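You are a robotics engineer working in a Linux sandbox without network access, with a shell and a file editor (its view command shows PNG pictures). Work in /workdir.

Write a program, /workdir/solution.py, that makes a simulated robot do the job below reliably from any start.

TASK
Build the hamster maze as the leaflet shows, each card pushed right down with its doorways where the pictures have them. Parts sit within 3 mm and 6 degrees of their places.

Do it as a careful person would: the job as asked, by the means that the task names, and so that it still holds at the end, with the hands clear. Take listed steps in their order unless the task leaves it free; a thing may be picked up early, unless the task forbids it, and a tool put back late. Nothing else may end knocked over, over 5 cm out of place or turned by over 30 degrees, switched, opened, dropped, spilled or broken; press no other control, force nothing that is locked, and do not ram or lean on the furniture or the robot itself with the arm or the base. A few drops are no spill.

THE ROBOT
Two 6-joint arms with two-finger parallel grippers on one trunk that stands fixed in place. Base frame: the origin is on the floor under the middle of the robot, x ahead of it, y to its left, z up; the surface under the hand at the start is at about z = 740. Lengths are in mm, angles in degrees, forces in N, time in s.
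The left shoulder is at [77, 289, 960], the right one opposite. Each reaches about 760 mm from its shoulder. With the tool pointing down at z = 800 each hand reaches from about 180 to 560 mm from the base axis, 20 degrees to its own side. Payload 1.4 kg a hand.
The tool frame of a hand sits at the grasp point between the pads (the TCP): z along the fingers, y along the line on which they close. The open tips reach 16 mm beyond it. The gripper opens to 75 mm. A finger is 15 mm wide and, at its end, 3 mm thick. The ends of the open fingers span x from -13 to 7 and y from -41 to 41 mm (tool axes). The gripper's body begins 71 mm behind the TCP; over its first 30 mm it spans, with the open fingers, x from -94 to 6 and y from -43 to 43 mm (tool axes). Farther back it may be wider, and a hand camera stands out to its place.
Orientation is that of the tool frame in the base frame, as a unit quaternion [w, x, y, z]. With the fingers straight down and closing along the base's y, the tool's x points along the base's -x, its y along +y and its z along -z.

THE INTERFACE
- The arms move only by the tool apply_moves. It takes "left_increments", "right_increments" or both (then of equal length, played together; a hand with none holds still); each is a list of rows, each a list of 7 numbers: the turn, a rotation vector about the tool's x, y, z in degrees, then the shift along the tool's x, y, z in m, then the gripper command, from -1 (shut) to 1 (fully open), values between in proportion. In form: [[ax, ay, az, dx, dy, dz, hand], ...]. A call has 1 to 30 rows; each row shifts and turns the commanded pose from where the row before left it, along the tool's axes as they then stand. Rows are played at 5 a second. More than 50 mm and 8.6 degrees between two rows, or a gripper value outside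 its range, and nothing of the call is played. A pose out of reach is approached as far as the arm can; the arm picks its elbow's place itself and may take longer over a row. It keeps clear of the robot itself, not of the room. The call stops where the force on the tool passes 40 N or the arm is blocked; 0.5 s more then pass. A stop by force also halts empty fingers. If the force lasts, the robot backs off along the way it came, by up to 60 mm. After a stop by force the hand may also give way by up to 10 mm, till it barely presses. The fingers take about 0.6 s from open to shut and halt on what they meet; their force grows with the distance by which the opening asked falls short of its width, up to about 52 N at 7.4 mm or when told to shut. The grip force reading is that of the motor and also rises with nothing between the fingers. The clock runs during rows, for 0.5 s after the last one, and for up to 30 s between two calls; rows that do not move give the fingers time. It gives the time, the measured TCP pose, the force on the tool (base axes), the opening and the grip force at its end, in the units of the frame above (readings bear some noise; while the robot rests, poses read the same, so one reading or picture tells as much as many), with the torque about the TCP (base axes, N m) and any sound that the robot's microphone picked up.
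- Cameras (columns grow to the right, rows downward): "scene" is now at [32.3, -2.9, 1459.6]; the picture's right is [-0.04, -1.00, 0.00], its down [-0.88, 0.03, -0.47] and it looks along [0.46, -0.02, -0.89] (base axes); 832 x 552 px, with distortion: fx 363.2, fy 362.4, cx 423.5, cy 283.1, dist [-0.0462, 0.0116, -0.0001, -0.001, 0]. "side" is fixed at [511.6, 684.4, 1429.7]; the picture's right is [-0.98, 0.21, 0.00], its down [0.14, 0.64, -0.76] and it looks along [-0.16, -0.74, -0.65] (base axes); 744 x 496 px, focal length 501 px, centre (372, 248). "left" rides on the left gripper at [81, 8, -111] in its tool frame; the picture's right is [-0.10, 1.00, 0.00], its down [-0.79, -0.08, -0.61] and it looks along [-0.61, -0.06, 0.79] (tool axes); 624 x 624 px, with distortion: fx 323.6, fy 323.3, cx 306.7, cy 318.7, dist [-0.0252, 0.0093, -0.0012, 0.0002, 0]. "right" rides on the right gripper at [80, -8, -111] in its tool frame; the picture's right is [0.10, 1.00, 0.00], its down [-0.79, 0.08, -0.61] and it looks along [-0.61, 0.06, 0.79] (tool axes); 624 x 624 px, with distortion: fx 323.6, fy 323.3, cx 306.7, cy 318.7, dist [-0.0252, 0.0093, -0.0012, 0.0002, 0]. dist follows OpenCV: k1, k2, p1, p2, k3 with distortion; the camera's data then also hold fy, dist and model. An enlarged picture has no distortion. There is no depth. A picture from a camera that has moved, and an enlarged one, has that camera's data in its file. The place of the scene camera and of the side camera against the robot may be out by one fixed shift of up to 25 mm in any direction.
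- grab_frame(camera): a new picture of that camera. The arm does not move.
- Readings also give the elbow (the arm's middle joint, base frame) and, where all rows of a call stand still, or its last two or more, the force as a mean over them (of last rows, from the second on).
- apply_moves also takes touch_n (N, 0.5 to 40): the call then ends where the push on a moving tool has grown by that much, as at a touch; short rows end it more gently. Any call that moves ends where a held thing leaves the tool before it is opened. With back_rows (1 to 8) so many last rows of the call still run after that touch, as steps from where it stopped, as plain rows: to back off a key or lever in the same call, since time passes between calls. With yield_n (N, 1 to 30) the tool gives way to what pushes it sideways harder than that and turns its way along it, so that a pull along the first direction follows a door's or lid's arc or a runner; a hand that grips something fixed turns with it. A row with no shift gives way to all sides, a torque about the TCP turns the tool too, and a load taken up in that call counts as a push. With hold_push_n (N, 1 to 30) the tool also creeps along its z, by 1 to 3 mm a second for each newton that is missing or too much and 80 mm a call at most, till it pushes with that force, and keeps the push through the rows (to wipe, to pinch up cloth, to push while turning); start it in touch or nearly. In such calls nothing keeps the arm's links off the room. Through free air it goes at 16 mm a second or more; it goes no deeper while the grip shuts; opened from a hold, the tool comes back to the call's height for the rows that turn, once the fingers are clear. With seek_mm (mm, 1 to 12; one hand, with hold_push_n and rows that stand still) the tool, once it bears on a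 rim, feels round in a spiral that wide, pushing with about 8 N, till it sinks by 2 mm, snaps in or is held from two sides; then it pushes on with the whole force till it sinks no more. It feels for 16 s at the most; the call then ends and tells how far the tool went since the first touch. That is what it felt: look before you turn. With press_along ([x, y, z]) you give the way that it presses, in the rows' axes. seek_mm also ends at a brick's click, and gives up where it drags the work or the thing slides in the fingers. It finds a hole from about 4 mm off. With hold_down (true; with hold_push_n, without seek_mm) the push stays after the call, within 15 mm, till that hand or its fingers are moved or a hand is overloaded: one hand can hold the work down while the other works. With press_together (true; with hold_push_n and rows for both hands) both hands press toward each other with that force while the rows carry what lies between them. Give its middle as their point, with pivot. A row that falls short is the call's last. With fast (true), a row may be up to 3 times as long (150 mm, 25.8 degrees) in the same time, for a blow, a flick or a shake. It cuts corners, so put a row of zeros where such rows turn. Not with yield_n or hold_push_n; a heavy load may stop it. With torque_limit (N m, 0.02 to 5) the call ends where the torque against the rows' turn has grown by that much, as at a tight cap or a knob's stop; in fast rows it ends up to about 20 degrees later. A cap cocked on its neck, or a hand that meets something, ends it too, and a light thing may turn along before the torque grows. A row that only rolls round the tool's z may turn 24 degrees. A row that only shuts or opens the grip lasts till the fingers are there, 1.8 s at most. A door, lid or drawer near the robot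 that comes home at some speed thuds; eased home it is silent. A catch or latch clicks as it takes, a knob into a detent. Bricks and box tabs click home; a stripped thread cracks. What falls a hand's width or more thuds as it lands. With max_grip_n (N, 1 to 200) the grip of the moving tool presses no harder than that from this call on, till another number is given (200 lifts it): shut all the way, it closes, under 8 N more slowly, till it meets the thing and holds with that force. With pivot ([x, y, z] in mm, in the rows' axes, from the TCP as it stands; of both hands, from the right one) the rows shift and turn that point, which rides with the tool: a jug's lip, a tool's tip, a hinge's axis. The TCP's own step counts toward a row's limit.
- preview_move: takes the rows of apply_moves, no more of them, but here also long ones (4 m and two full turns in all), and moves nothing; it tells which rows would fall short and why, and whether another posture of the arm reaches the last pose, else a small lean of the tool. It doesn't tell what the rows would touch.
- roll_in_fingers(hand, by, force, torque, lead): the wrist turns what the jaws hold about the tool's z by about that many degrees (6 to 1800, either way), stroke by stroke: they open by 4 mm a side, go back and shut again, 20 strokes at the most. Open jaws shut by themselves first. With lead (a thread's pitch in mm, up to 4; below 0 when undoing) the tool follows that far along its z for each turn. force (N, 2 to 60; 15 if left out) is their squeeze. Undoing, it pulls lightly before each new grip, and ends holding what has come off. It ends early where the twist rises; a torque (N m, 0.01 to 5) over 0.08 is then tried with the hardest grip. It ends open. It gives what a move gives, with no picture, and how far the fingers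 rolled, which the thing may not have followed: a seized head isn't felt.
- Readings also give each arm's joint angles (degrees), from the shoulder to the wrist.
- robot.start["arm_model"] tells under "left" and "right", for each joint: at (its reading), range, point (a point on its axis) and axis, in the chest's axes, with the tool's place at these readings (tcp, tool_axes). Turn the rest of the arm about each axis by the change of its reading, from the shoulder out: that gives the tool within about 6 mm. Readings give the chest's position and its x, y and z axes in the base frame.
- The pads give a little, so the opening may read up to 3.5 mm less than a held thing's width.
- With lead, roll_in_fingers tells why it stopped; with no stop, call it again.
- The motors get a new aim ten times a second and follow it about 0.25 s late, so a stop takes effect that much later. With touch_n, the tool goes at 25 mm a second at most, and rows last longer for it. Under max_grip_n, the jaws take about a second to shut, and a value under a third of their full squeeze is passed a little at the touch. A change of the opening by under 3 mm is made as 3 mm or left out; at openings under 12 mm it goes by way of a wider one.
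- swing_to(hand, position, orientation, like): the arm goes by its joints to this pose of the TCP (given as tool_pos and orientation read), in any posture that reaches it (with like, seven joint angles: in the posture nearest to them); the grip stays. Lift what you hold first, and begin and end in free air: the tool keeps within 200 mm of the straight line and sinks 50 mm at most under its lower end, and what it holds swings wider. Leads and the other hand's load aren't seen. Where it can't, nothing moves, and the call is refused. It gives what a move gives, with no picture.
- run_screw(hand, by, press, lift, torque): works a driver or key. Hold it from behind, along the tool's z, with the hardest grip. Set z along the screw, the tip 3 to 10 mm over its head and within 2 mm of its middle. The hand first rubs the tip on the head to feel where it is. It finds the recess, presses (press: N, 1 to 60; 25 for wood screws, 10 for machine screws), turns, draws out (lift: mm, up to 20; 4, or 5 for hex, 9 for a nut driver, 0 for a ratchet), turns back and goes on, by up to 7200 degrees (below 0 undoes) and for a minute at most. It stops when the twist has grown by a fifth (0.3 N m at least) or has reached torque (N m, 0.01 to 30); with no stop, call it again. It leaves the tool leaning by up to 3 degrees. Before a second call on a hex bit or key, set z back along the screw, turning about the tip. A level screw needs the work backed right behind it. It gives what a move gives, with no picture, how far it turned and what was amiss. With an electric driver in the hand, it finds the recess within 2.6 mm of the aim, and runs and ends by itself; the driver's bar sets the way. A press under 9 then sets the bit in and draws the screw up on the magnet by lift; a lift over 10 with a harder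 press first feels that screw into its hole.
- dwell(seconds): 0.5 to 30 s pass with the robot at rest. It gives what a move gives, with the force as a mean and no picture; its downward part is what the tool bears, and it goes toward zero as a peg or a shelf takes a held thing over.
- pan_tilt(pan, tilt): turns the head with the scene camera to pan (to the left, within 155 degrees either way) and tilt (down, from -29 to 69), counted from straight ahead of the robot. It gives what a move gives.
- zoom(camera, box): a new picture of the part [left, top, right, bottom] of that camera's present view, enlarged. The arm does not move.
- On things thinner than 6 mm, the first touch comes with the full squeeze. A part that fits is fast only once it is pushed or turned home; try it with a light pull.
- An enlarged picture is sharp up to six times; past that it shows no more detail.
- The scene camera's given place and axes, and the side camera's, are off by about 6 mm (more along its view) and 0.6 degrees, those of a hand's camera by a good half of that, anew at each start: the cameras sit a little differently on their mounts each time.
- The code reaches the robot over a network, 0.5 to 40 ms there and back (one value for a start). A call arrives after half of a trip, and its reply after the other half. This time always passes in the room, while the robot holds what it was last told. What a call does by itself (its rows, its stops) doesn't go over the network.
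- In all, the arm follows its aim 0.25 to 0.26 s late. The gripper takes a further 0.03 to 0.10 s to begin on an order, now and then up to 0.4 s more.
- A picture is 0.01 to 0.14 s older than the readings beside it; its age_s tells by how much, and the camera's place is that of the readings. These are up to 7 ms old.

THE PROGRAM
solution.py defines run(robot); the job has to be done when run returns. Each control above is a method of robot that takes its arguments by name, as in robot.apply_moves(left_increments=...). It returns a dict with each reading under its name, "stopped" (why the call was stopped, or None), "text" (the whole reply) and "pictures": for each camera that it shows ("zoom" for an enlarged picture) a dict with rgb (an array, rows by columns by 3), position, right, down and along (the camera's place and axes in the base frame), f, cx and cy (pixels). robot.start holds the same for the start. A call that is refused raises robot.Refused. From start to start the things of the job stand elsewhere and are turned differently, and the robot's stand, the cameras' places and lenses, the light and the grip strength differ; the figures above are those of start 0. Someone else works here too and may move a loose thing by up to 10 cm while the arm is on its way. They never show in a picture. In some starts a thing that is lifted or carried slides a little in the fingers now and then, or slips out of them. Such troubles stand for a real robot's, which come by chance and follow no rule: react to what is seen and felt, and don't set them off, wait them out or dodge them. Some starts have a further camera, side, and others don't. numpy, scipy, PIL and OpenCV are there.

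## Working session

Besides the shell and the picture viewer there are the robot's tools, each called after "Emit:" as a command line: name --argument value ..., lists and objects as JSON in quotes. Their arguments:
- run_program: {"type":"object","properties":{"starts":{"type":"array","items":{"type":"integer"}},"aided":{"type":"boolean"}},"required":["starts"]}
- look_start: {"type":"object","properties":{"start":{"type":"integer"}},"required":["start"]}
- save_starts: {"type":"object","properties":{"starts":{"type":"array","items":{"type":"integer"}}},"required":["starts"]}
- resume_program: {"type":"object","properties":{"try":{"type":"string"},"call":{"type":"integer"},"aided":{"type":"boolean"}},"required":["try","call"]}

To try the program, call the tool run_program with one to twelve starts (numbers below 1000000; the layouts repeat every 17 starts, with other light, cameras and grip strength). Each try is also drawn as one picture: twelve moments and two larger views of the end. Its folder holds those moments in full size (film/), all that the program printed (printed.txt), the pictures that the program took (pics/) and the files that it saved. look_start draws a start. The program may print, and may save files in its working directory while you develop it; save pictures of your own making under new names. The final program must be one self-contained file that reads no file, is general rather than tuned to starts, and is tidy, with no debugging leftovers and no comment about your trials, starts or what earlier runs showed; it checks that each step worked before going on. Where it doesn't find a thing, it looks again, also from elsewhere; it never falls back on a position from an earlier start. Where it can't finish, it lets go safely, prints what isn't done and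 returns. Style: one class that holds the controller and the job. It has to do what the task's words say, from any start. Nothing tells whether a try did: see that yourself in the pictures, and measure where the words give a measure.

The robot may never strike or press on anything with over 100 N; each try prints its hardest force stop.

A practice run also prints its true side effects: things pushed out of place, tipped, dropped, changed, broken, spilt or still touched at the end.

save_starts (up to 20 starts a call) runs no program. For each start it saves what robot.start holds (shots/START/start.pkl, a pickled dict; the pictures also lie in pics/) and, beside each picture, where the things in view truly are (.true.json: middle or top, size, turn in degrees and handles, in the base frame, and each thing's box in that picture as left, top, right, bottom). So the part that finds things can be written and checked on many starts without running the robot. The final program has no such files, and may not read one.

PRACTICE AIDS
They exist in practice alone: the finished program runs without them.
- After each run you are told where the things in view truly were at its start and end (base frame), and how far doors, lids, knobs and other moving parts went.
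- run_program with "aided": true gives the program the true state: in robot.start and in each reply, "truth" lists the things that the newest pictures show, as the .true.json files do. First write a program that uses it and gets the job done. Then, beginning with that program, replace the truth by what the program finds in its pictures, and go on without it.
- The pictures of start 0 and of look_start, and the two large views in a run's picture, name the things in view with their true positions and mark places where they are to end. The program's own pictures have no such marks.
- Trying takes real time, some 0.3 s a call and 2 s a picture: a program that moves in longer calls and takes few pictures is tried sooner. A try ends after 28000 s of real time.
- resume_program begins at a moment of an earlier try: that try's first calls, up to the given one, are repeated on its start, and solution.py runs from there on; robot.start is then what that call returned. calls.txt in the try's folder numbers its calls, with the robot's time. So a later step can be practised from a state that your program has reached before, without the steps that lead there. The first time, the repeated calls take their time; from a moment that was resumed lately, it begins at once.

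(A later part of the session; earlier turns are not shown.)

```bash
cd /workdir; cat src/c_vision.py
```

```text
# ---------------------------------------------------------------- pictures


def make_view(picture):
    """A picture with its lens; camera is the camera's pose, and screen what stands in its way."""
    left, _, right = np.linalg.svd(np.transpose([picture["right"], picture["down"], picture["along"]]))
    rgb = np.asarray(picture["rgb"], np.float32)
    return Bag(rgb=rgb, smooth=cv2.GaussianBlur(rgb, (0, 0), 0.7), camera=pose(picture["position"], left @ right),
               focal=np.array([picture["f"], picture.get("fy", picture["f"])]), screen=shape(), maps={},
               centre=np.array([picture["cx"], picture["cy"]]) - 0.5, lens=np.array(picture.get("dist", [0] * 5), float))


def pixels(view, local):
    """Pixels of points given in the camera's axes."""
    depth = np.maximum(local[..., 2], 1e-3)
    x, y = np.clip(local[..., 0] / depth, -2, 2), np.clip(local[..., 1] / depth, -2, 2)
    k1, k2, p1, p2, k3 = view.lens
    r = x * x + y * y
    gain = 1 + r * (k1 + r * (k2 + r * k3))
    bent = [x * gain + 2 * p1 * x * y + p2 * (r + 2 * x * x), y * gain + p1 * (r + 2 * y * y) + 2 * p2 * x * y]
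    return np.stack(bent, -1) * view.focal + view.centre


def project(view, points):
    return pixels(view, apply(inv(view.camera), points))


def rays(view, spots):
    matrix = np.array([[view.focal[0], 0, view.centre[0]], [0, view.focal[1], view.centre[1]], [0, 0, 1]])
    flat = cv2.undistortPoints(np.reshape(spots, (-1, 1, 2)).astype(float), matrix, view.lens)[:, 0]
    return unit(np.c_[flat, np.ones(len(flat))] @ view.camera[:3, :3].T)


def on_level(view, spots, z):
    """Where the rays through pixels meet a level plane."""
    eye, along = view.camera[:3, 3], rays(view, spots)
    return eye + along * ((z - eye[2]) / np.minimum(along[:, 2], -1e-3))[:, None]


def within(view, spots, margin=4):
    return ((spots > margin) & (spots < np.array(view.rgb.shape[1::-1]) - 1 - margin)).all(-1)


def sample(image, spots):
    """Values of an image between its pixels."""
    flat = spots.reshape(-1, 2).astype(np.float32)
    padded = np.resize(flat, (len(flat) // 1024 + 1, 1024, 2))
    values = cv2.remap(image, padded, None, cv2.INTER_LINEAR, borderMode=cv2.BORDER_REPLICATE)
    return values.reshape(-1, *image.shape[2:])[:len(flat)].reshape(spots.shape[:-1] + image.shape[2:])


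def in_sight(view, body, frame, limit=1500):
    """Edge samples of a shape at a pose that the view shows: points and runs in the shape's frame."""
    eye = apply(inv(frame), view.camera[:3, 3])
    sight = unit(body.points - eye)
    across = np.cross(body.runs, sight)
    points = body.points + unit(across) * body.radii[:, None]
    chosen = np.nonzero(within(view, project(view, apply(frame, points))) & (np.linalg.norm(across, axis=1) > 0.2))[0]
    chosen = chosen[~hidden(view.camera[:3, 3], apply(frame, points[chosen]), view.screen, 0)]
    chosen = chosen[~hidden(eye, points[chosen], body)]
    if len(chosen) > limit:
        chosen = chosen[np.linspace(0, len(chosen) - 1, limit).astype(int)]
    return points[chosen], body.runs[chosen]


def traces(view, frame, points, runs):
    """Pixels of edge samples, and the normals of their edges in the picture."""
    spots = project(view, apply(frame, points))
    along = unit(project(view, apply(frame, points + runs * 0.5)) - spots)
    return spots, along[:, ::-1] * [1, -1]


def find_steps(view, spots, normals, reach):
    """Offsets along the normals to the likeliest step in colour, and how clear each is (0 to 1)."""
    offsets = np.arange(-np.ceil(reach) - 2, np.ceil(reach) + 2.1, 0.5 if reach < 5 else 1)
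    step = offsets[1] - offsets[0]
    grid = (spots[:, None, None] + normals[:, None, None] * offsets[:, None, None]
            + (normals[:, ::-1] * [1, -1])[:, None, None] * np.arange(-2, 3)[:, None])
    profile = sample(view.smooth, grid).mean(2)
    span = round(1 / step)
    change = profile[:, 2 * span:] - profile[:, :-2 * span]
    level = (profile[:, 2 * span:] + profile[:, :-2 * span]).mean(2) / 2
    strength = np.linalg.norm(change, axis=2) / np.sqrt(level + 15)
    offsets = offsets[span + 1:-span - 1]
    before, here, after = strength[:, :-2], strength[:, 1:-1], strength[:, 2:]
    peaks = (here > before) & (here >= after) & (np.abs(offsets) <= reach)
    clear = peaks * np.clip((here - 0.5) / 2.5, 0, 1)
    best = np.argmax(clear * here**0.3 * np.exp(-(offsets / reach)**2), 1)
    rows = np.arange(len(spots))
    before, here, after = before[rows, best], here[rows, best], after[rows, best]
    fine = np.clip((before - after) / (2 * (before + after - 2 * here) - 1e-9), -0.5, 0.5)
    return offsets[best] + fine * step, clear[rows, best]


def fit_edges(views, body, start, spread, reaches, pivot=(0, 0, 0), limit=1500):
    """Fit a shape's pose to the edges in pictures.

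    spread is the doubt about the starting pose (three shifts, three turns about the pivot, in the shape's
    axes), and reaches are the search widths in pixels, round by round. Gives the pose, the share and
    number of edge samples that were found in place, and the doubt that is left.
    """
    anchor, step = start @ pose(pivot), np.zeros(6)
    prior = np.diag(1 / np.square(spread))
    frame, seen, last = start, [], np.full(6, np.inf)
    for reach in reaches:
        if np.abs(step - last).max() > 1:
            seen, last = [in_sight(view, body, frame, limit) for view in views], step.copy()
        slopes, misses, weights = [np.zeros((0, 6))], [np.zeros(0)], [np.zeros(0)]
        trials = [anchor @ nudge(step + 0.01 * axis) @ inv(pose(pivot)) for axis in np.eye(6)]
        for view, (points, runs) in zip(views, seen):
            if len(points):
                spots, normals = traces(view, frame, points, runs)
                offsets, clear = find_steps(view, spots, normals, reach)
                moves = np.array([project(view, apply(trial, points)) - spots for trial in trials])
                slopes.append(np.einsum("knj,nj->nk", moves, normals) / 0.01)
                misses.append(offsets)
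                weights.append(clear)
        slopes, misses, weights = np.vstack(slopes), np.concatenate(misses), np.concatenate(weights)
        change, scale = np.zeros(6), max(0.5, reach / 4)
        for width in (3 * scale, 2 * scale, scale, scale):
            trust = weights / (1 + ((misses - slopes @ change) / width)**2)**2 / (2 * scale)**2
            normal = slopes.T @ (slopes * trust[:, None]) + prior
            change = np.linalg.solve(normal, slopes.T @ (trust * misses) - prior @ step)
        step = step + change
        frame = anchor @ nudge(step) @ inv(pose(pivot))
    found = np.minimum(1, 2 * weights) * (np.abs(misses - slopes @ change) < 1)
    return Bag(pose=frame, share=found.sum() / max(1, len(found)), count=found.sum(), step=step,
               doubt=np.sqrt(np.diag(np.linalg.inv(normal))))


def edge_maps(view, width):
    """For six directions of the normal, how near each pixel lies to such an edge (1 on it)."""
    if width in view.maps:
        return view.maps[width]
    dx, dy = (cv2.Sobel(view.smooth, cv2.CV_32F, *order) / 4 for order in ((1, 0), (0, 1)))
    xx, xy, yy = (cv2.blur((a * b).sum(2), (5, 5)) for a, b in ((dx, dx), (dx, dy), (dy, dy)))
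    direction = np.arctan2(2 * xy, xx - yy) / 2
    strong = np.hypot(2 * xy, xx - yy) / (view.smooth.mean(2) + 15) > 4
    maps = []
    for k in range(6):
        aligned = np.cos(2 * (direction - k * np.pi / 6)) > 0.6
        distance = cv2.distanceTransform((~(strong & aligned)).astype(np.uint8), cv2.DIST_L2, 3)
        maps.append(np.exp(-(np.minimum(distance, 50) / width)**2))
    view.maps[width] = np.array(maps)
    return view.maps[width]


def edge_scores(view, body, start, trials, width):
    """How well a shape's edges meet the picture's at each of many poses near a start (0 to 1)."""
    points, runs = in_sight(view, body, start, 350)
    if len(points) < 10:
        return np.zeros(len(trials))
    normals = traces(view, start, points, runs)[1]
    bins = np.round(np.arctan2(normals[:, 1], normals[:, 0]) / (np.pi / 6)).astype(int) % 6
    spots = pixels(view, carried(inv(view.camera) @ np.asarray(trials), points))
    inside = within(view, spots, 0)
    column, row = np.moveaxis(np.where(inside[..., None], np.round(spots), 0).astype(int), -1, 0)
    return np.where(inside, edge_maps(view, width)[bins, row, column], 0.3).mean(1)


def board_green(rgb):
    red, green, blue = np.moveaxis(rgb + 4, -1, 0)
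    return (green > 1.04 * red) & (green > 0.98 * blue) & (blue > 0.55 * green) & (green < 2 * red) & (green > 25)


def plan_view(view, mask, z, low, high, cell):
    """A mask as it falls on a level plane, between two corners; rows run along x and columns along y."""
    x, y = np.meshgrid(*(np.arange(a, b, cell) for a, b in zip(low, high)), indexing="ij")
    spots = project(view, np.stack([x, y, np.full(x.shape, z)], -1))
    return np.where(within(view, spots), sample(mask.astype(np.float32), spots), 0).astype(np.float32)


def board_poses(view, z):
    """Likely poses of the board in a picture, from its green around the maze."""
    cell, low = 6, (-100, -900)
    green = plan_view(view, board_green(view.smooth), z, low, (1100, 900), cell)
    x, y = np.meshgrid(np.arange(-330, 331, cell), np.arange(-480, 481, cell), indexing="ij")
    found = []
    for angle in range(-24, 25, 2):
        u, v = np.abs(np.moveaxis(apply(spin(2, -angle), np.stack([x, y, 0 * x], -1)), -1, 0)[:2])
        pattern = np.where((u < 150) & (v < 390), 1, -1.0 * ((u < 190) & (v < 430))) - 2 * ((u < 110) & (v < 120))
        _, score, _, (column, row) = cv2.minMaxLoc(cv2.matchTemplate(green, pattern.astype(np.float32), cv2.TM_CCORR))
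        found.append((-score, angle, low[0] + 330 + row * cell, low[1] + 480 + column * cell))
    return [shift(x, y, z) @ spin(2, angle) for _, angle, x, y in sorted(found)[:3]]


def search(view, body, start, trials, spread, width, pivot=(0, 0, 0), enough=0.75, count=4):
    """Fit a shape from the best few trial poses that differ; gives the best fit."""
    fits, tried = [], []
    for trial in np.asarray(trials)[np.argsort(-edge_scores(view, body, start, trials, width))]:
        if all(np.abs(gap(trial, other) / spread).max() > 0.5 for other in tried):
            tried.append(trial)
            fits.append(fit_edges([view], body, trial, spread, [2.5 * width, 1.5 * width, 5, 3, 2, 2], pivot, 800))
            if len(fits) == count or fits[-1].share > enough:
                break
    return max(fits, key=lambda fit: fit.share)


def fit_kit(view, kit, pivot, doubt):
    """The kit's pose in a hand's picture, given the doubt about the hand; a weak fit is tried again from round about."""
    spread = np.repeat([2 + 2 * doubt[:3].max(), 0.6 + 2 * doubt[3:].max()], 3)
    fits = [fit_edges([view], kit, np.eye(4), spread, [10, 6, 4, 3, 2, 2], pivot)]
    if fits[0].share < 0.78:
        span = np.clip(3 * doubt[3:].max(), 2.5, 8)
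        eye, turns = view.camera, np.linspace(-span, span, 13)
        trials = [eye @ nudge(np.array([0, 0, 0, *angles])) @ inv(eye) for angles in itertools.product(turns, turns, turns[::2])]
        fits.append(search(view, kit, np.eye(4), trials, np.maximum(spread, [8, 8, 8, 2, 2, 2]), 5, pivot, 0.78, 5))
    for step in np.vstack([np.eye(3), -np.eye(3)]) * 4:
        best = max(fits, key=lambda fit: fit.share)
        if best.share < 0.78:
            fits.append(fit_edges([view], kit, pose(step) @ best.pose, spread + 2, [6, 5, 4, 3, 2, 2], pivot))
    return max(fits, key=lambda fit: fit.share)


def scale_at(view, point):
    """Pixels to the mm at a point."""
    return view.focal[0] / max(40, apply(inv(view.camera), point)[2])


def cup_purple(view):
    red, green, blue = np.moveaxis(view.smooth + 4, -1, 0)
    return ((red > 1.2 * green) & (blue > 1.15 * green) & (blue > 0.62 * red) & (red > 24)).astype(np.float32)


def hurdle_paint(view):
    """The hurdles' orange (2) and their white (1), which is bluer than what lies round it."""
    red, green, blue = np.moveaxis(view.smooth + 4, -1, 0)
    span = min(151, int(30 * scale_at(view, on_level(view, np.array(red.shape[::-1]) / 2, 0)[0])) | 1)
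    around = cv2.morphologyEx(blue, cv2.MORPH_OPEN, np.ones((span, span), np.uint8))
    white = (blue > 1.25 * around) & (blue > 0.66 * red) & (red > 0.95 * green) & (blue > 60) & (green > 0.8 * blue)
    return np.maximum(white, 2 * ((red > 1.85 * green) & (green > 1.2 * blue) & (red > 50))).astype(np.float32)


def sightings(view, paint, low, high, count):
    """Points between two corners where the view shows the most of a paint that nothing known accounts for."""
    cell, level = 2, 3
    plan = cv2.morphologyEx(plan_view(view, paint, level, low, high, cell), cv2.MORPH_OPEN, np.ones((2, 2), np.uint8))
    cells = np.argwhere(plan > 0)
    points = np.c_[cells * cell + low, np.full(len(cells), level)]
    on_label = (np.abs(points[:, :2] - [-136, 310]) < [14, 64]).all(1)
    plan[tuple(cells[on_label].T)] *= np.where(plan[tuple(cells[on_label].T)] > 1.2, 1, 0.15)
    plan[tuple(cells[hidden(view.camera[:3, 3], points, view.screen, 2)].T)] = 0
    density, found = cv2.GaussianBlur(plan, (0, 0), 9 / cell), []
    while len(found) < count and density.max() > 0.1:
        row, column = np.unravel_index(density.argmax(), density.shape)
        found.append(np.array([low[0] + row * cell, low[1] + column * cell, level]))
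        cv2.circle(density, (int(column), int(row)), 26 // cell, 0, -1)
    return found


def paint_cover(view, paint, points):
    """Share of a thing's inner points that show its paint, for each of many poses."""
    spots = project(view, points)
    return np.where(within(view, spots, 0), np.minimum(1, sample(paint, spots)), 0.3).mean(-1)


def can_rest(part, frames, relief, give):
    """At which of some poses a part would stay: not sunk into anything, and borne all round its middle."""
    points = carried(frames, part.skin)
    result = headroom(relief, points, -3).min(1) > -give
    touching = headroom(relief, points[result], 3) < give
    around = np.array([spin(2, angle)[:3, 0] for angle in range(0, 360, 45)]).T
    spans = (points[result] - carried(frames[result], part.middle[None])) @ around
    result[result] = np.where(touching[..., None], spans, -9).max(1).min(1) > -1
    return result


def locate(view, part, paint, point, relief):
    """The pose of a loose part that is seen about a point, from all the ways in which it can rest there."""
    spot, scale, trials = project(view, point), scale_at(view, point), []
    grid = np.array([shift(x, y) for x in range(-14, 15, 2) for y in range(-14, 15, 2)])
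    for rest, level in itertools.product(part.rests, (TABLE, 0, FLOOR)):
        start = pose(on_level(view, spot, level - apply(rest, part.skin)[:, 2].min())[0]) @ rest
        borne = part.skin[apply(rest, part.skin)[:, 2].argmin()] if leaning(rest) else part.middle
        below = carried(grid @ start, borne[None])[:, 0] * [1, 1, 0] + [0, 0, level]
        frames = (grid @ start)[(headroom(relief, below, 3) < 1) & (headroom(relief, below, -3) > -1)]
        frames = frames[can_rest(part, frames, relief, 2)] if len(frames) else frames
        if len(frames):
            scores = edge_scores(view, part.shape, start, frames, round(1 + 1.2 * scale))
            scores += 0.5 * paint_cover(view, paint, carried(frames, part.core))
            trials.append((scores.max() - 0.1 * leaning(rest), frames[scores.argmax()]))
    fits, tried = [], []
    for _, trial in sorted(trials, key=lambda trial: -trial[0]):
        if len(fits) < 12 and all(unlike(part, trial, other) > 9 for other in tried):
            tried.append(trial)
            fits.append(refine(view, part, paint, trial, 3))
            fits[-1].score -= 0.2 * (not can_rest(part, fits[-1].pose[None], relief, 2.5)[0])
    fits.sort(key=lambda fit: -fit.score)  #D
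    if fits: fits[0].rivals = [(round(float(f.score), 2), round(float(np.degrees(np.arccos(f.pose[2, 2]))))) for f in fits[1:] if unlike(part, f.pose, fits[0].pose) > 6][:2]  #D
    return max(fits, key=lambda fit: fit.score, default=None)


def leaning(frame):
    """Whether a pose has none of its axes upright."""
    return np.abs(frame[2, :3]).max() < np.cos(np.radians(6))


def unlike(part, frame, other):
    """The most by which a part's points differ between two poses, in mm."""
    return np.linalg.norm(carried(frame @ part.twins, part.skin) - apply(other, part.skin), axis=-1).max(1).min()


def refine(view, part, paint, start, doubt):
    """Fit a loose part near a pose; one that lies flat stays so. The score also counts its paint."""
    middle = pose(apply(start, part.middle))
    body, scale = moved(inv(middle) @ start, part.shape), scale_at(view, middle[:3, 3])
    spread = np.array([1, 1, 1, 3, 3, 3] if leaning(start) else [1, 1, 0.4, 0.1, 0.1, 3]) * doubt
    fit = fit_edges([view], body, middle, spread, np.maximum(2, np.array([1.2, 0.8, 0.5, 0.3, 0.2, 0.2]) * doubt * scale))
    fit.pose = fit.pose @ inv(middle) @ start
    core = apply(fit.pose, part.core)
    core = core[~hidden(view.camera[:3, 3], core, view.screen)]
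    fit.cover = paint_cover(view, paint, core) if len(core) else 0
    fit.score = fit.share * fit.count / (fit.count + 12) + 0.3 * fit.cover - 0.1 * leaning(fit.pose)
    return fit
```

```bash
cd /workdir; cat src/d_arm.py src/e_parts.py src/f_class.py
```

```text
# ---------------------------------------------------------------- what the readings miss
# An arm's errors: its mount (6), joint offsets (6), sag (6), play (6) and a local rest at the tool (6).

STIFFNESS = np.array([1.0, 1.0, 1.0, 0.12, 0.12, 0.12])
FRICTION = np.array([0.4, 1.5, 1.2, 1.6, 1.15, 0.75])
SCATTER = np.array([0.05, 0.3, 0.22, 0.15, 0.15, 0.12])
PLAY = np.array([0.2, 0.05, 0.02, 0.08, 0.17, 0.07])
SAG = np.array([0, 0.05, 0.02, 0.5, 0.3, 0])
PARKED = np.array([-8.0, -12, 112, 68, 90, -8])
LOCAL_DOUBT = np.array([0.6, 0.6, 0.6, 0.17, 0.17, 0.17])
ERROR_DOUBT = np.r_[[9] * 3, [1.2] * 3, [2.5] * 6, SAG * 0.6, PLAY * 0.5, LOCAL_DOUBT]


def new_arm(hand):
    return Bag(hand=hand, base=np.eye(4), errors=np.r_[np.zeros(12), SAG, np.zeros(12)],
               covariance=np.diag(ERROR_DOUBT**2), friction=np.array([-FRICTION, FRICTION]), slack=np.zeros(6),
               joints=None, aim=None, width=75.0, grip=1.0, mount=None, seen_at=np.zeros(6), held=None, hold=None)


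def weight_torques(hand, joints):
    """Torque of the arm's own weight on each joint, in N m."""
    angles = np.radians(np.moveaxis(joints, -1, 0))
    fore, pitch = angles[1] + angles[2], angles[1] + angles[2] + angles[3]
    wrist = (1.05 + 0.52 * np.sin(angles[4])) * np.sin(pitch)
    elbow = 4.95 * np.sin(fore) - 1.44 * np.cos(fore) + wrist
    sway = -0.52 * np.cos(angles[4]) * np.cos(pitch)
    return np.stack([0 * fore, 8.5 * np.sin(angles[1]) + elbow, elbow, wrist, sway, 0 * fore], -1)


def joint_errors(arm, joints, errors):
    return errors[6:12] + errors[12:18] * weight_torques(arm.hand, joints) + errors[18:24] * arm.slack


def arm_mount(arm, errors):
    shoulder = shift(60, 300 * SIDES[arm.hand], 960)
    return arm.base @ shoulder @ nudge(errors[:6]) @ inv(shoulder)


def tool_at(arm, joints=None, errors=None):
    """True pose of the tool in the kit's frame, by default as the arm stands."""
    joints, errors = arm.joints if joints is None else joints, arm.errors if errors is None else errors
    return arm_mount(arm, errors) @ forward(arm.hand, joints + joint_errors(arm, joints, errors)) @ nudge(errors[24:])


def joints_for(arm, tools):
    """Joint readings that bring the tool to true poses, and the leeway there (mm; a degree counts as 2)."""
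    true, reach = inverse(arm.hand, inv(arm_mount(arm, arm.errors)) @ tools @ inv(nudge(arm.errors[24:])))
    joints = true - joint_errors(arm, true - joint_errors(arm, true, arm.errors), arm.errors)
    limits = np.minimum(np.minimum(joints, true) - JOINT_LOW, JOINT_HIGH - np.maximum(joints, true)).min(-1)
    return joints, np.minimum(np.minimum(reach, spare_reach(joints[..., 2])), 2 * limits)


def slopes_of(function, values):
    """How a pose changes, in its own axes, with each of the values that it is made from."""
    here = function(values)
    return np.transpose([gap(here, function(values + 0.01 * axis)) / 0.01 for axis in np.eye(len(values))])


def foresee(arm):
    """Let the local rest fade with the way gone since the last look; gives slopes and doubt of the tool's pose."""
    kept = 0.9 * np.exp(-size(arm.joints - arm.seen_at) / 15)
    fade = np.r_[np.ones(24), [kept] * 6]
    arm.errors, arm.seen_at = arm.errors * fade, arm.joints
    arm.covariance = arm.covariance * np.outer(fade, fade) + np.diag((1 - fade**2) * ERROR_DOUBT**2)
    slopes = slopes_of(lambda errors: tool_at(arm, errors=errors), arm.errors)
    return slopes @ arm.covariance @ slopes.T


def learn(arm, tool, doubt):
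    """Kalman step of an arm's errors toward a tool pose that a picture has shown."""
    errors = arm.errors
    for _ in range(2):
        slopes = slopes_of(lambda values: tool_at(arm, errors=values), errors)
        miss = gap(tool_at(arm, errors=errors), tool) + slopes @ (errors - arm.errors)
        gain = arm.covariance @ slopes.T @ np.linalg.inv(slopes @ arm.covariance @ slopes.T + np.diag(doubt**2))
        errors = arm.errors + gain @ miss
    arm.errors, arm.covariance = errors, arm.covariance - gain @ slopes @ arm.covariance


def lag_for_force(arm, joints, point, force):
    """How far the joints' aims must lead for a point of the tool (kit frame) to push with a force."""
    tool = tool_at(arm, joints)
    lever = inv(tool) @ pose(point)
    slopes = slopes_of(lambda values: tool_at(arm, values) @ lever, joints)
    return np.degrees(slopes[:3].T @ force) / 1000 / STIFFNESS

# ---------------------------------------------------------------- the parts, in the leaflet's order
# A part has its pose, its goal, the turns that leave it looking the same (twins), its feet, the height over
# its goal at which it meets its seat (rim), and the miss along its x and y that the seat takes (slack).

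OVER_WALLS = 70.0
FINGERTIP = np.array([1.0, 0, 16])


def grasp_at(tip, lean, width, cost, frame=np.eye(4)):
    """A grasp: the tool's pose in the part's frame, closing along the y of the given frame."""
    return Bag(tool=frame @ pose(tip) @ spin(1, lean) @ DOWN @ pose(-FINGERTIP), width=width, cost=cost)


def top_grasps(height, width, places, depths):
    return [grasp_at((x, 0, height - depth), lean, width, abs(x) / 30 + (max(depths) - depth) / 6, spin(2, yaw))
            for yaw in (0, 180) for x in places for depth in depths for lean in range(-50, 56, 5)]


def new_part(name, body, start, goal, half, rim, slack, grasps, twins=(0,), squeeze=200):
    feet = np.array([(x * half[0], y * half[1], 0) for x in (-1, 1) for y in (-1, 1)])
    palms = carried(np.array([grasp.tool for grasp in grasps]), palm_points())
    grasps = [grasp for grasp, palm in zip(grasps, palms) if distances(palm, body).min() > 5]
    return Bag(name=name, shape=body, pose=start, goal=goal, feet=feet, rim=rim, slack=np.array(slack), grasps=grasps,
               twins=np.array([spin(2, angle) for angle in twins]), squeeze=squeeze, loose=start is None, done=False)


def kit_parts():
    across, parts = spin(2, -90), []
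    for name, y, x, doors in (("blue", 190, -31, (-93, 31, 93)), ("yellow", 252, 31, (-93, -31, 93))):
        parts.append(new_part(name + " card", card_shape(121, 56, doors, top_slits=(-62, 0, 62)), shift(15, y),
                              shift(x, 0, FLOOR) @ across, (121, 2), 56, (1, 2),
                              top_grasps(56, 4, range(-60, 61, 15), (16, 22))))
    for name, y, seat, doors in (("pink", -232, 62, (-62, 62)), ("white", -284, 0, (0, 62)), ("orange", -180, -62, (-62,))):
        parts.append(new_part(name + " card", card_shape(90, 56, doors, low_slits=(-31, 31)), shift(35, y),
                              shift(0, seat, FLOOR), (90, 2), 56, (1, 2),
                              top_grasps(56, 4, range(-56, 57, 7), (12, 16, 20))))
    for name, x, side in (("green", 75, -1), ("red", 0, 1)):
        parts.append(new_part(name + " gate", card_shape(24, 76), shift(x, -345) @ across,
                              shift(side * 98.5, -side * 93, FLOOR) @ across, (24, 2), 56, (2, 1),
                              top_grasps(76, 4, range(-12, 13, 6), (12, 16))))
    flag_grasps = [grasp_at((0, 0, z), lean, 8, abs(yaw % 180) / 40 + abs(z - 80) / 40, spin(2, yaw))
                   for yaw in (0, 180) for z in (60, 70, 80, 90) for lean in range(-50, 56, 5)]
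    parts.append(new_part("flag", flag_shape(), shift(100, 345) @ across, shift(*SOCKET, FLOOR) @ across, (3, 3), 27.5,
                          (1.5, 1.5), flag_grasps))
    return parts


def grasp_costs(arm, relief, frames, grasps, spread, rise):
    """Cost of each grasp on a part at each pose, with the fingers so much wider and room to rise; inf if it fails."""
    tools = np.asarray(frames)[:, None] @ np.array([grasp.tool for grasp in grasps])
    widths = np.broadcast_to([grasp.width for grasp in grasps], tools.shape[:2])
    costs = np.where(tools[..., 2, 2] < -0.55, 0.0, np.inf)
    live = np.isfinite(costs)
    leeway = np.minimum(joints_for(arm, tools[live])[1], joints_for(arm, shift(z=rise) @ tools[live])[1])
    costs[live] = np.where(leeway > 7, 40 / np.maximum(leeway, 7) + 5 * (1 + tools[live][:, 2, 2]), np.inf)
    for width in np.unique(widths):
        skin = np.vstack([finger_points(width + 2 * spread), palm_points()])
        rows, columns = np.nonzero(np.isfinite(costs) & (widths == width))
        for k in range(0, len(rows), 2000):
            chosen = rows[k:k + 2000], columns[k:k + 2000]
            points = carried(tools[chosen], skin)
            for wide, high, cost in ((1, 1, np.inf), (2, 1.5, 3), (4, 2, 1.2), (7, 2.5, 0.5)):
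                costs[chosen] += np.where(headroom(relief, points, wide).min(-1) < high, cost, 0)
    return costs

# ---------------------------------------------------------------- the job


class MazeBuilder:
    """Moves the arms, looks through the cameras and builds the maze part by part."""

    class Setback(Exception):
        """A step that did not work."""

    def __init__(self, robot):
        self.robot = robot
        self.arms = [new_arm(hand) for hand in SIDES]
        self.parts = kit_parts()
        self.maze, self.board, self.room = maze_shape(), board_shape(), shape()
        for arm in self.arms:
            arm.joints = arm.aim = inverse(arm.hand, reading_pose(robot.start, arm.hand))[0]
            arm.width = robot.start[arm.hand + "_gripper_width"]

    # ------------------------------------------------------------ moving

    def note(self, arm, reply, path=()):
        """Take in the readings after a path; the joints trail their motors by the gears' play."""
        motors = inverse(arm.hand, reading_pose(reply, arm.hand))[0]
        for joints in [*(motors + step - path[-1] for step in path), motors]:
            arm.joints = np.clip(arm.joints, joints - PLAY, joints + PLAY)
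        arm.slack, arm.width = (arm.joints - motors) / PLAY, reply[arm.hand + "_gripper_width"]

    def send(self, arm, aims, **options):
        """Play joint aims as rows; tells whether all of them were played."""
        rows, last = [], forward(arm.hand, arm.aim)
        for aim in aims:
            aim = np.clip(aim, np.maximum(JOINT_LOW + 1, [-180, -180, 29, -180, -180, -180]), JOINT_HIGH - 1)
            whole = gap(last, forward(arm.hand, aim))
            count = int(max(size(whole[:3]) / 42, size(whole[3:]) / 7.5)) + 1
            for joints in np.linspace(arm.aim, aim, count + 1)[1:]:
                step, last = gap(last, forward(arm.hand, joints)), forward(arm.hand, joints)
                rows.append([*step[3:], *step[:3] / 1000, arm.grip])
            arm.aim = aim
        for k in range(0, len(rows), 30):
            reply = self.robot.apply_moves(**{arm.hand + "_increments": np.array(rows[k:k + 30]).tolist()}, **options)
            if reply["stopped"] or "as far as the arm can" in reply["text"]:
                self.log("SHORT", arm.hand, reply["stopped"], [l for l in reply["text"].split("\n") if " as far" in l])  #D
                return self.catch_up(arm, reply), False
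        return reply, True

    def catch_up(self, arm, reply):
        """After a call that ended early, set the arm's aim to where it stands."""
        arm.aim = inverse(arm.hand, reading_pose(reply, arm.hand))[0]
        try:
            return self.robot.swing_to(hand=arm.hand, position=reply[arm.hand + "_tool_pos"],
                                       orientation=reply[arm.hand + "_orientation"])
        except self.robot.Refused:
            return reply

    def play(self, arm, path, free=True, insist=False, lead=0.0):
        """Follow a path of joint angles, with each aim leading by its joint's friction.

        In free air the friction is learnt anew; to insist is to keep a lead that has not yet moved its joint.
        """
        start = last = arm.joints
        lag = arm.aim - start if insist else np.clip(arm.aim - start, *arm.friction)
        low, high, aims = np.minimum(arm.friction[0], lag), np.maximum(arm.friction[1], lag), []
        for joints in path:
            lag, last = np.clip(lag + 8 * (joints - last), low, high), joints
            aims.append(joints + lag + lead)
        reply, whole = self.send(arm, aims)
        self.note(arm, reply, path)
        self.trace(arm, path, start, free, reply)  #D
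        if free and whole:
            run = path[-1] - [start, *path][-min(3, len(path)) - 1]
            for row, sign in enumerate((-1, 1)):
                went = (sign * run > 0.3) & (sign * (arm.joints - start) > 0.25)
                found = sign * np.clip(sign * (arm.aim - arm.joints), 0.2 * FRICTION, 2.5 * FRICTION)
                arm.friction[row] += 0.6 * went * (found - arm.friction[row])
        return whole

    def set_grip(self, arm, width, **options):
        arm.grip = float(np.clip(width / 37.5 - 1, -1, 1))
        self.note(arm, self.send(arm, [arm.aim] * 3, **options)[0])

    def stroke(self, arm, target, step=5.0, **options):
        """Go straight up or down to a tool pose, along the upright line through it."""
        above = tool_at(arm)[2, 3] - target[2, 3]
        heights = np.linspace(above, 0, int(abs(above) / step) + 2)[1:]
        return self.play(arm, joints_for(arm, np.array([shift(z=z) @ target for z in heights]))[0], **options)

    def scenery(self, without=None):
        return joined([self.maze, self.board, self.room] + [
            moved(part.pose, part.shape) for part in self.parts if part.pose is not None and part is not without])

    def lifted(self, arm, joints, rise):
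        """Joint angles that hold the tool higher, drawn toward the shoulder as far as the reach demands."""
        tool = tool_at(arm, joints)
        inward = unit((arm_mount(arm, arm.errors) @ [60, 300 * SIDES[arm.hand], 0, 1] - tool[:, 3])[:2])
        options, leeway = joints_for(arm, np.array([shift(*inward * k, rise) @ tool for k in range(0, 121, 10)]))
        return options[np.argmax(leeway > 8)] if rise and leeway.max() > 8 else joints - [0, rise / 7, 0, 0, 0, 0]

    def route(self, arm, goal):
        """A path to joint angles that keeps the hand and its load over everything, or the best there is."""
        relief = relief_of(self.scenery(arm.held))
        skin = np.vstack([finger_points(arm.width), palm_points()]
                         + ([apply(arm.hold, arm.held.shape.points[::2])] if arm.held else []))
        routes = []
        for first, second in sorted(itertools.product((0, 30, 70, 120), repeat=2), key=sum):
            stops = [arm.joints, self.lifted(arm, arm.joints, first), self.lifted(arm, goal, second), goal]
            path = [joints for a, b in chain(stops) if size(b - a) > 0.01
                    for joints in np.linspace(a, b, int(size((b - a) * [8, 8, 7, 5, 5, 4]) / 10) + 2)[1:]]
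            points = carried(np.array([tool_at(arm, joints) for joints in [arm.joints, *path, goal]]), skin)
            away = np.minimum(*(np.linalg.norm(points - end, axis=-1) for end in (points[0], points[-1])))
            room = np.select([away < 25, away < 50], [headroom(relief, points, wide) for wide in (0, 5)],
                             headroom(relief, points, 12))
            shortfall = max(0, (np.minimum(14, away / 4) - room)[away > 8].max(initial=0))
            routes.append((shortfall, len(routes), path or [goal]))
            if not shortfall:
                break
        shortfall, _, path = min(routes)
        self.log("route", len(routes), round(shortfall, 1), len(path))  #D
        if shortfall > 10:
            raise self.Setback("there is no free way for the " + arm.hand + " hand")
        return path

    def travel(self, arm, goal):
        for _ in range(3):
            path = self.route(arm, goal)
            if self.play(arm, path[1:-3:2] + path[-3:]):
                return
        raise self.Setback("the " + arm.hand + " arm is blocked")

    def park(self, arm):
        if size(arm.joints - PARKED) > 6:
            self.travel(arm, PARKED)

    def settle(self, arm, target, point, allowed, rounds=5):
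        """Bring a point of the tool to where a tool pose has it, by the few joints that pay their scatter.

        allowed is the miss that counts as one: shifts and turns in the axes of the point's frame.
        """
        for _ in range(rounds):
            slopes = slopes_of(lambda joints: tool_at(arm, joints) @ point, arm.joints) / allowed[:, None]
            miss = gap(tool_at(arm) @ point, target @ point) / allowed
            choices = []
            for used in map(np.array, itertools.product((False, True), repeat=6)):
                step = used * np.linalg.solve((slopes * used).T @ (slopes * used) + 0.01 * np.eye(6), (slopes * used).T @ miss)
                choices.append((size(miss - slopes @ step)**2 + 0.7 * size(slopes * SCATTER * used)**2, tuple(step)))
            cost, step = min(choices)
            if cost > size(miss)**2 - 0.5:
                return
            self.play(arm, [arm.joints + step], insist=True)
```

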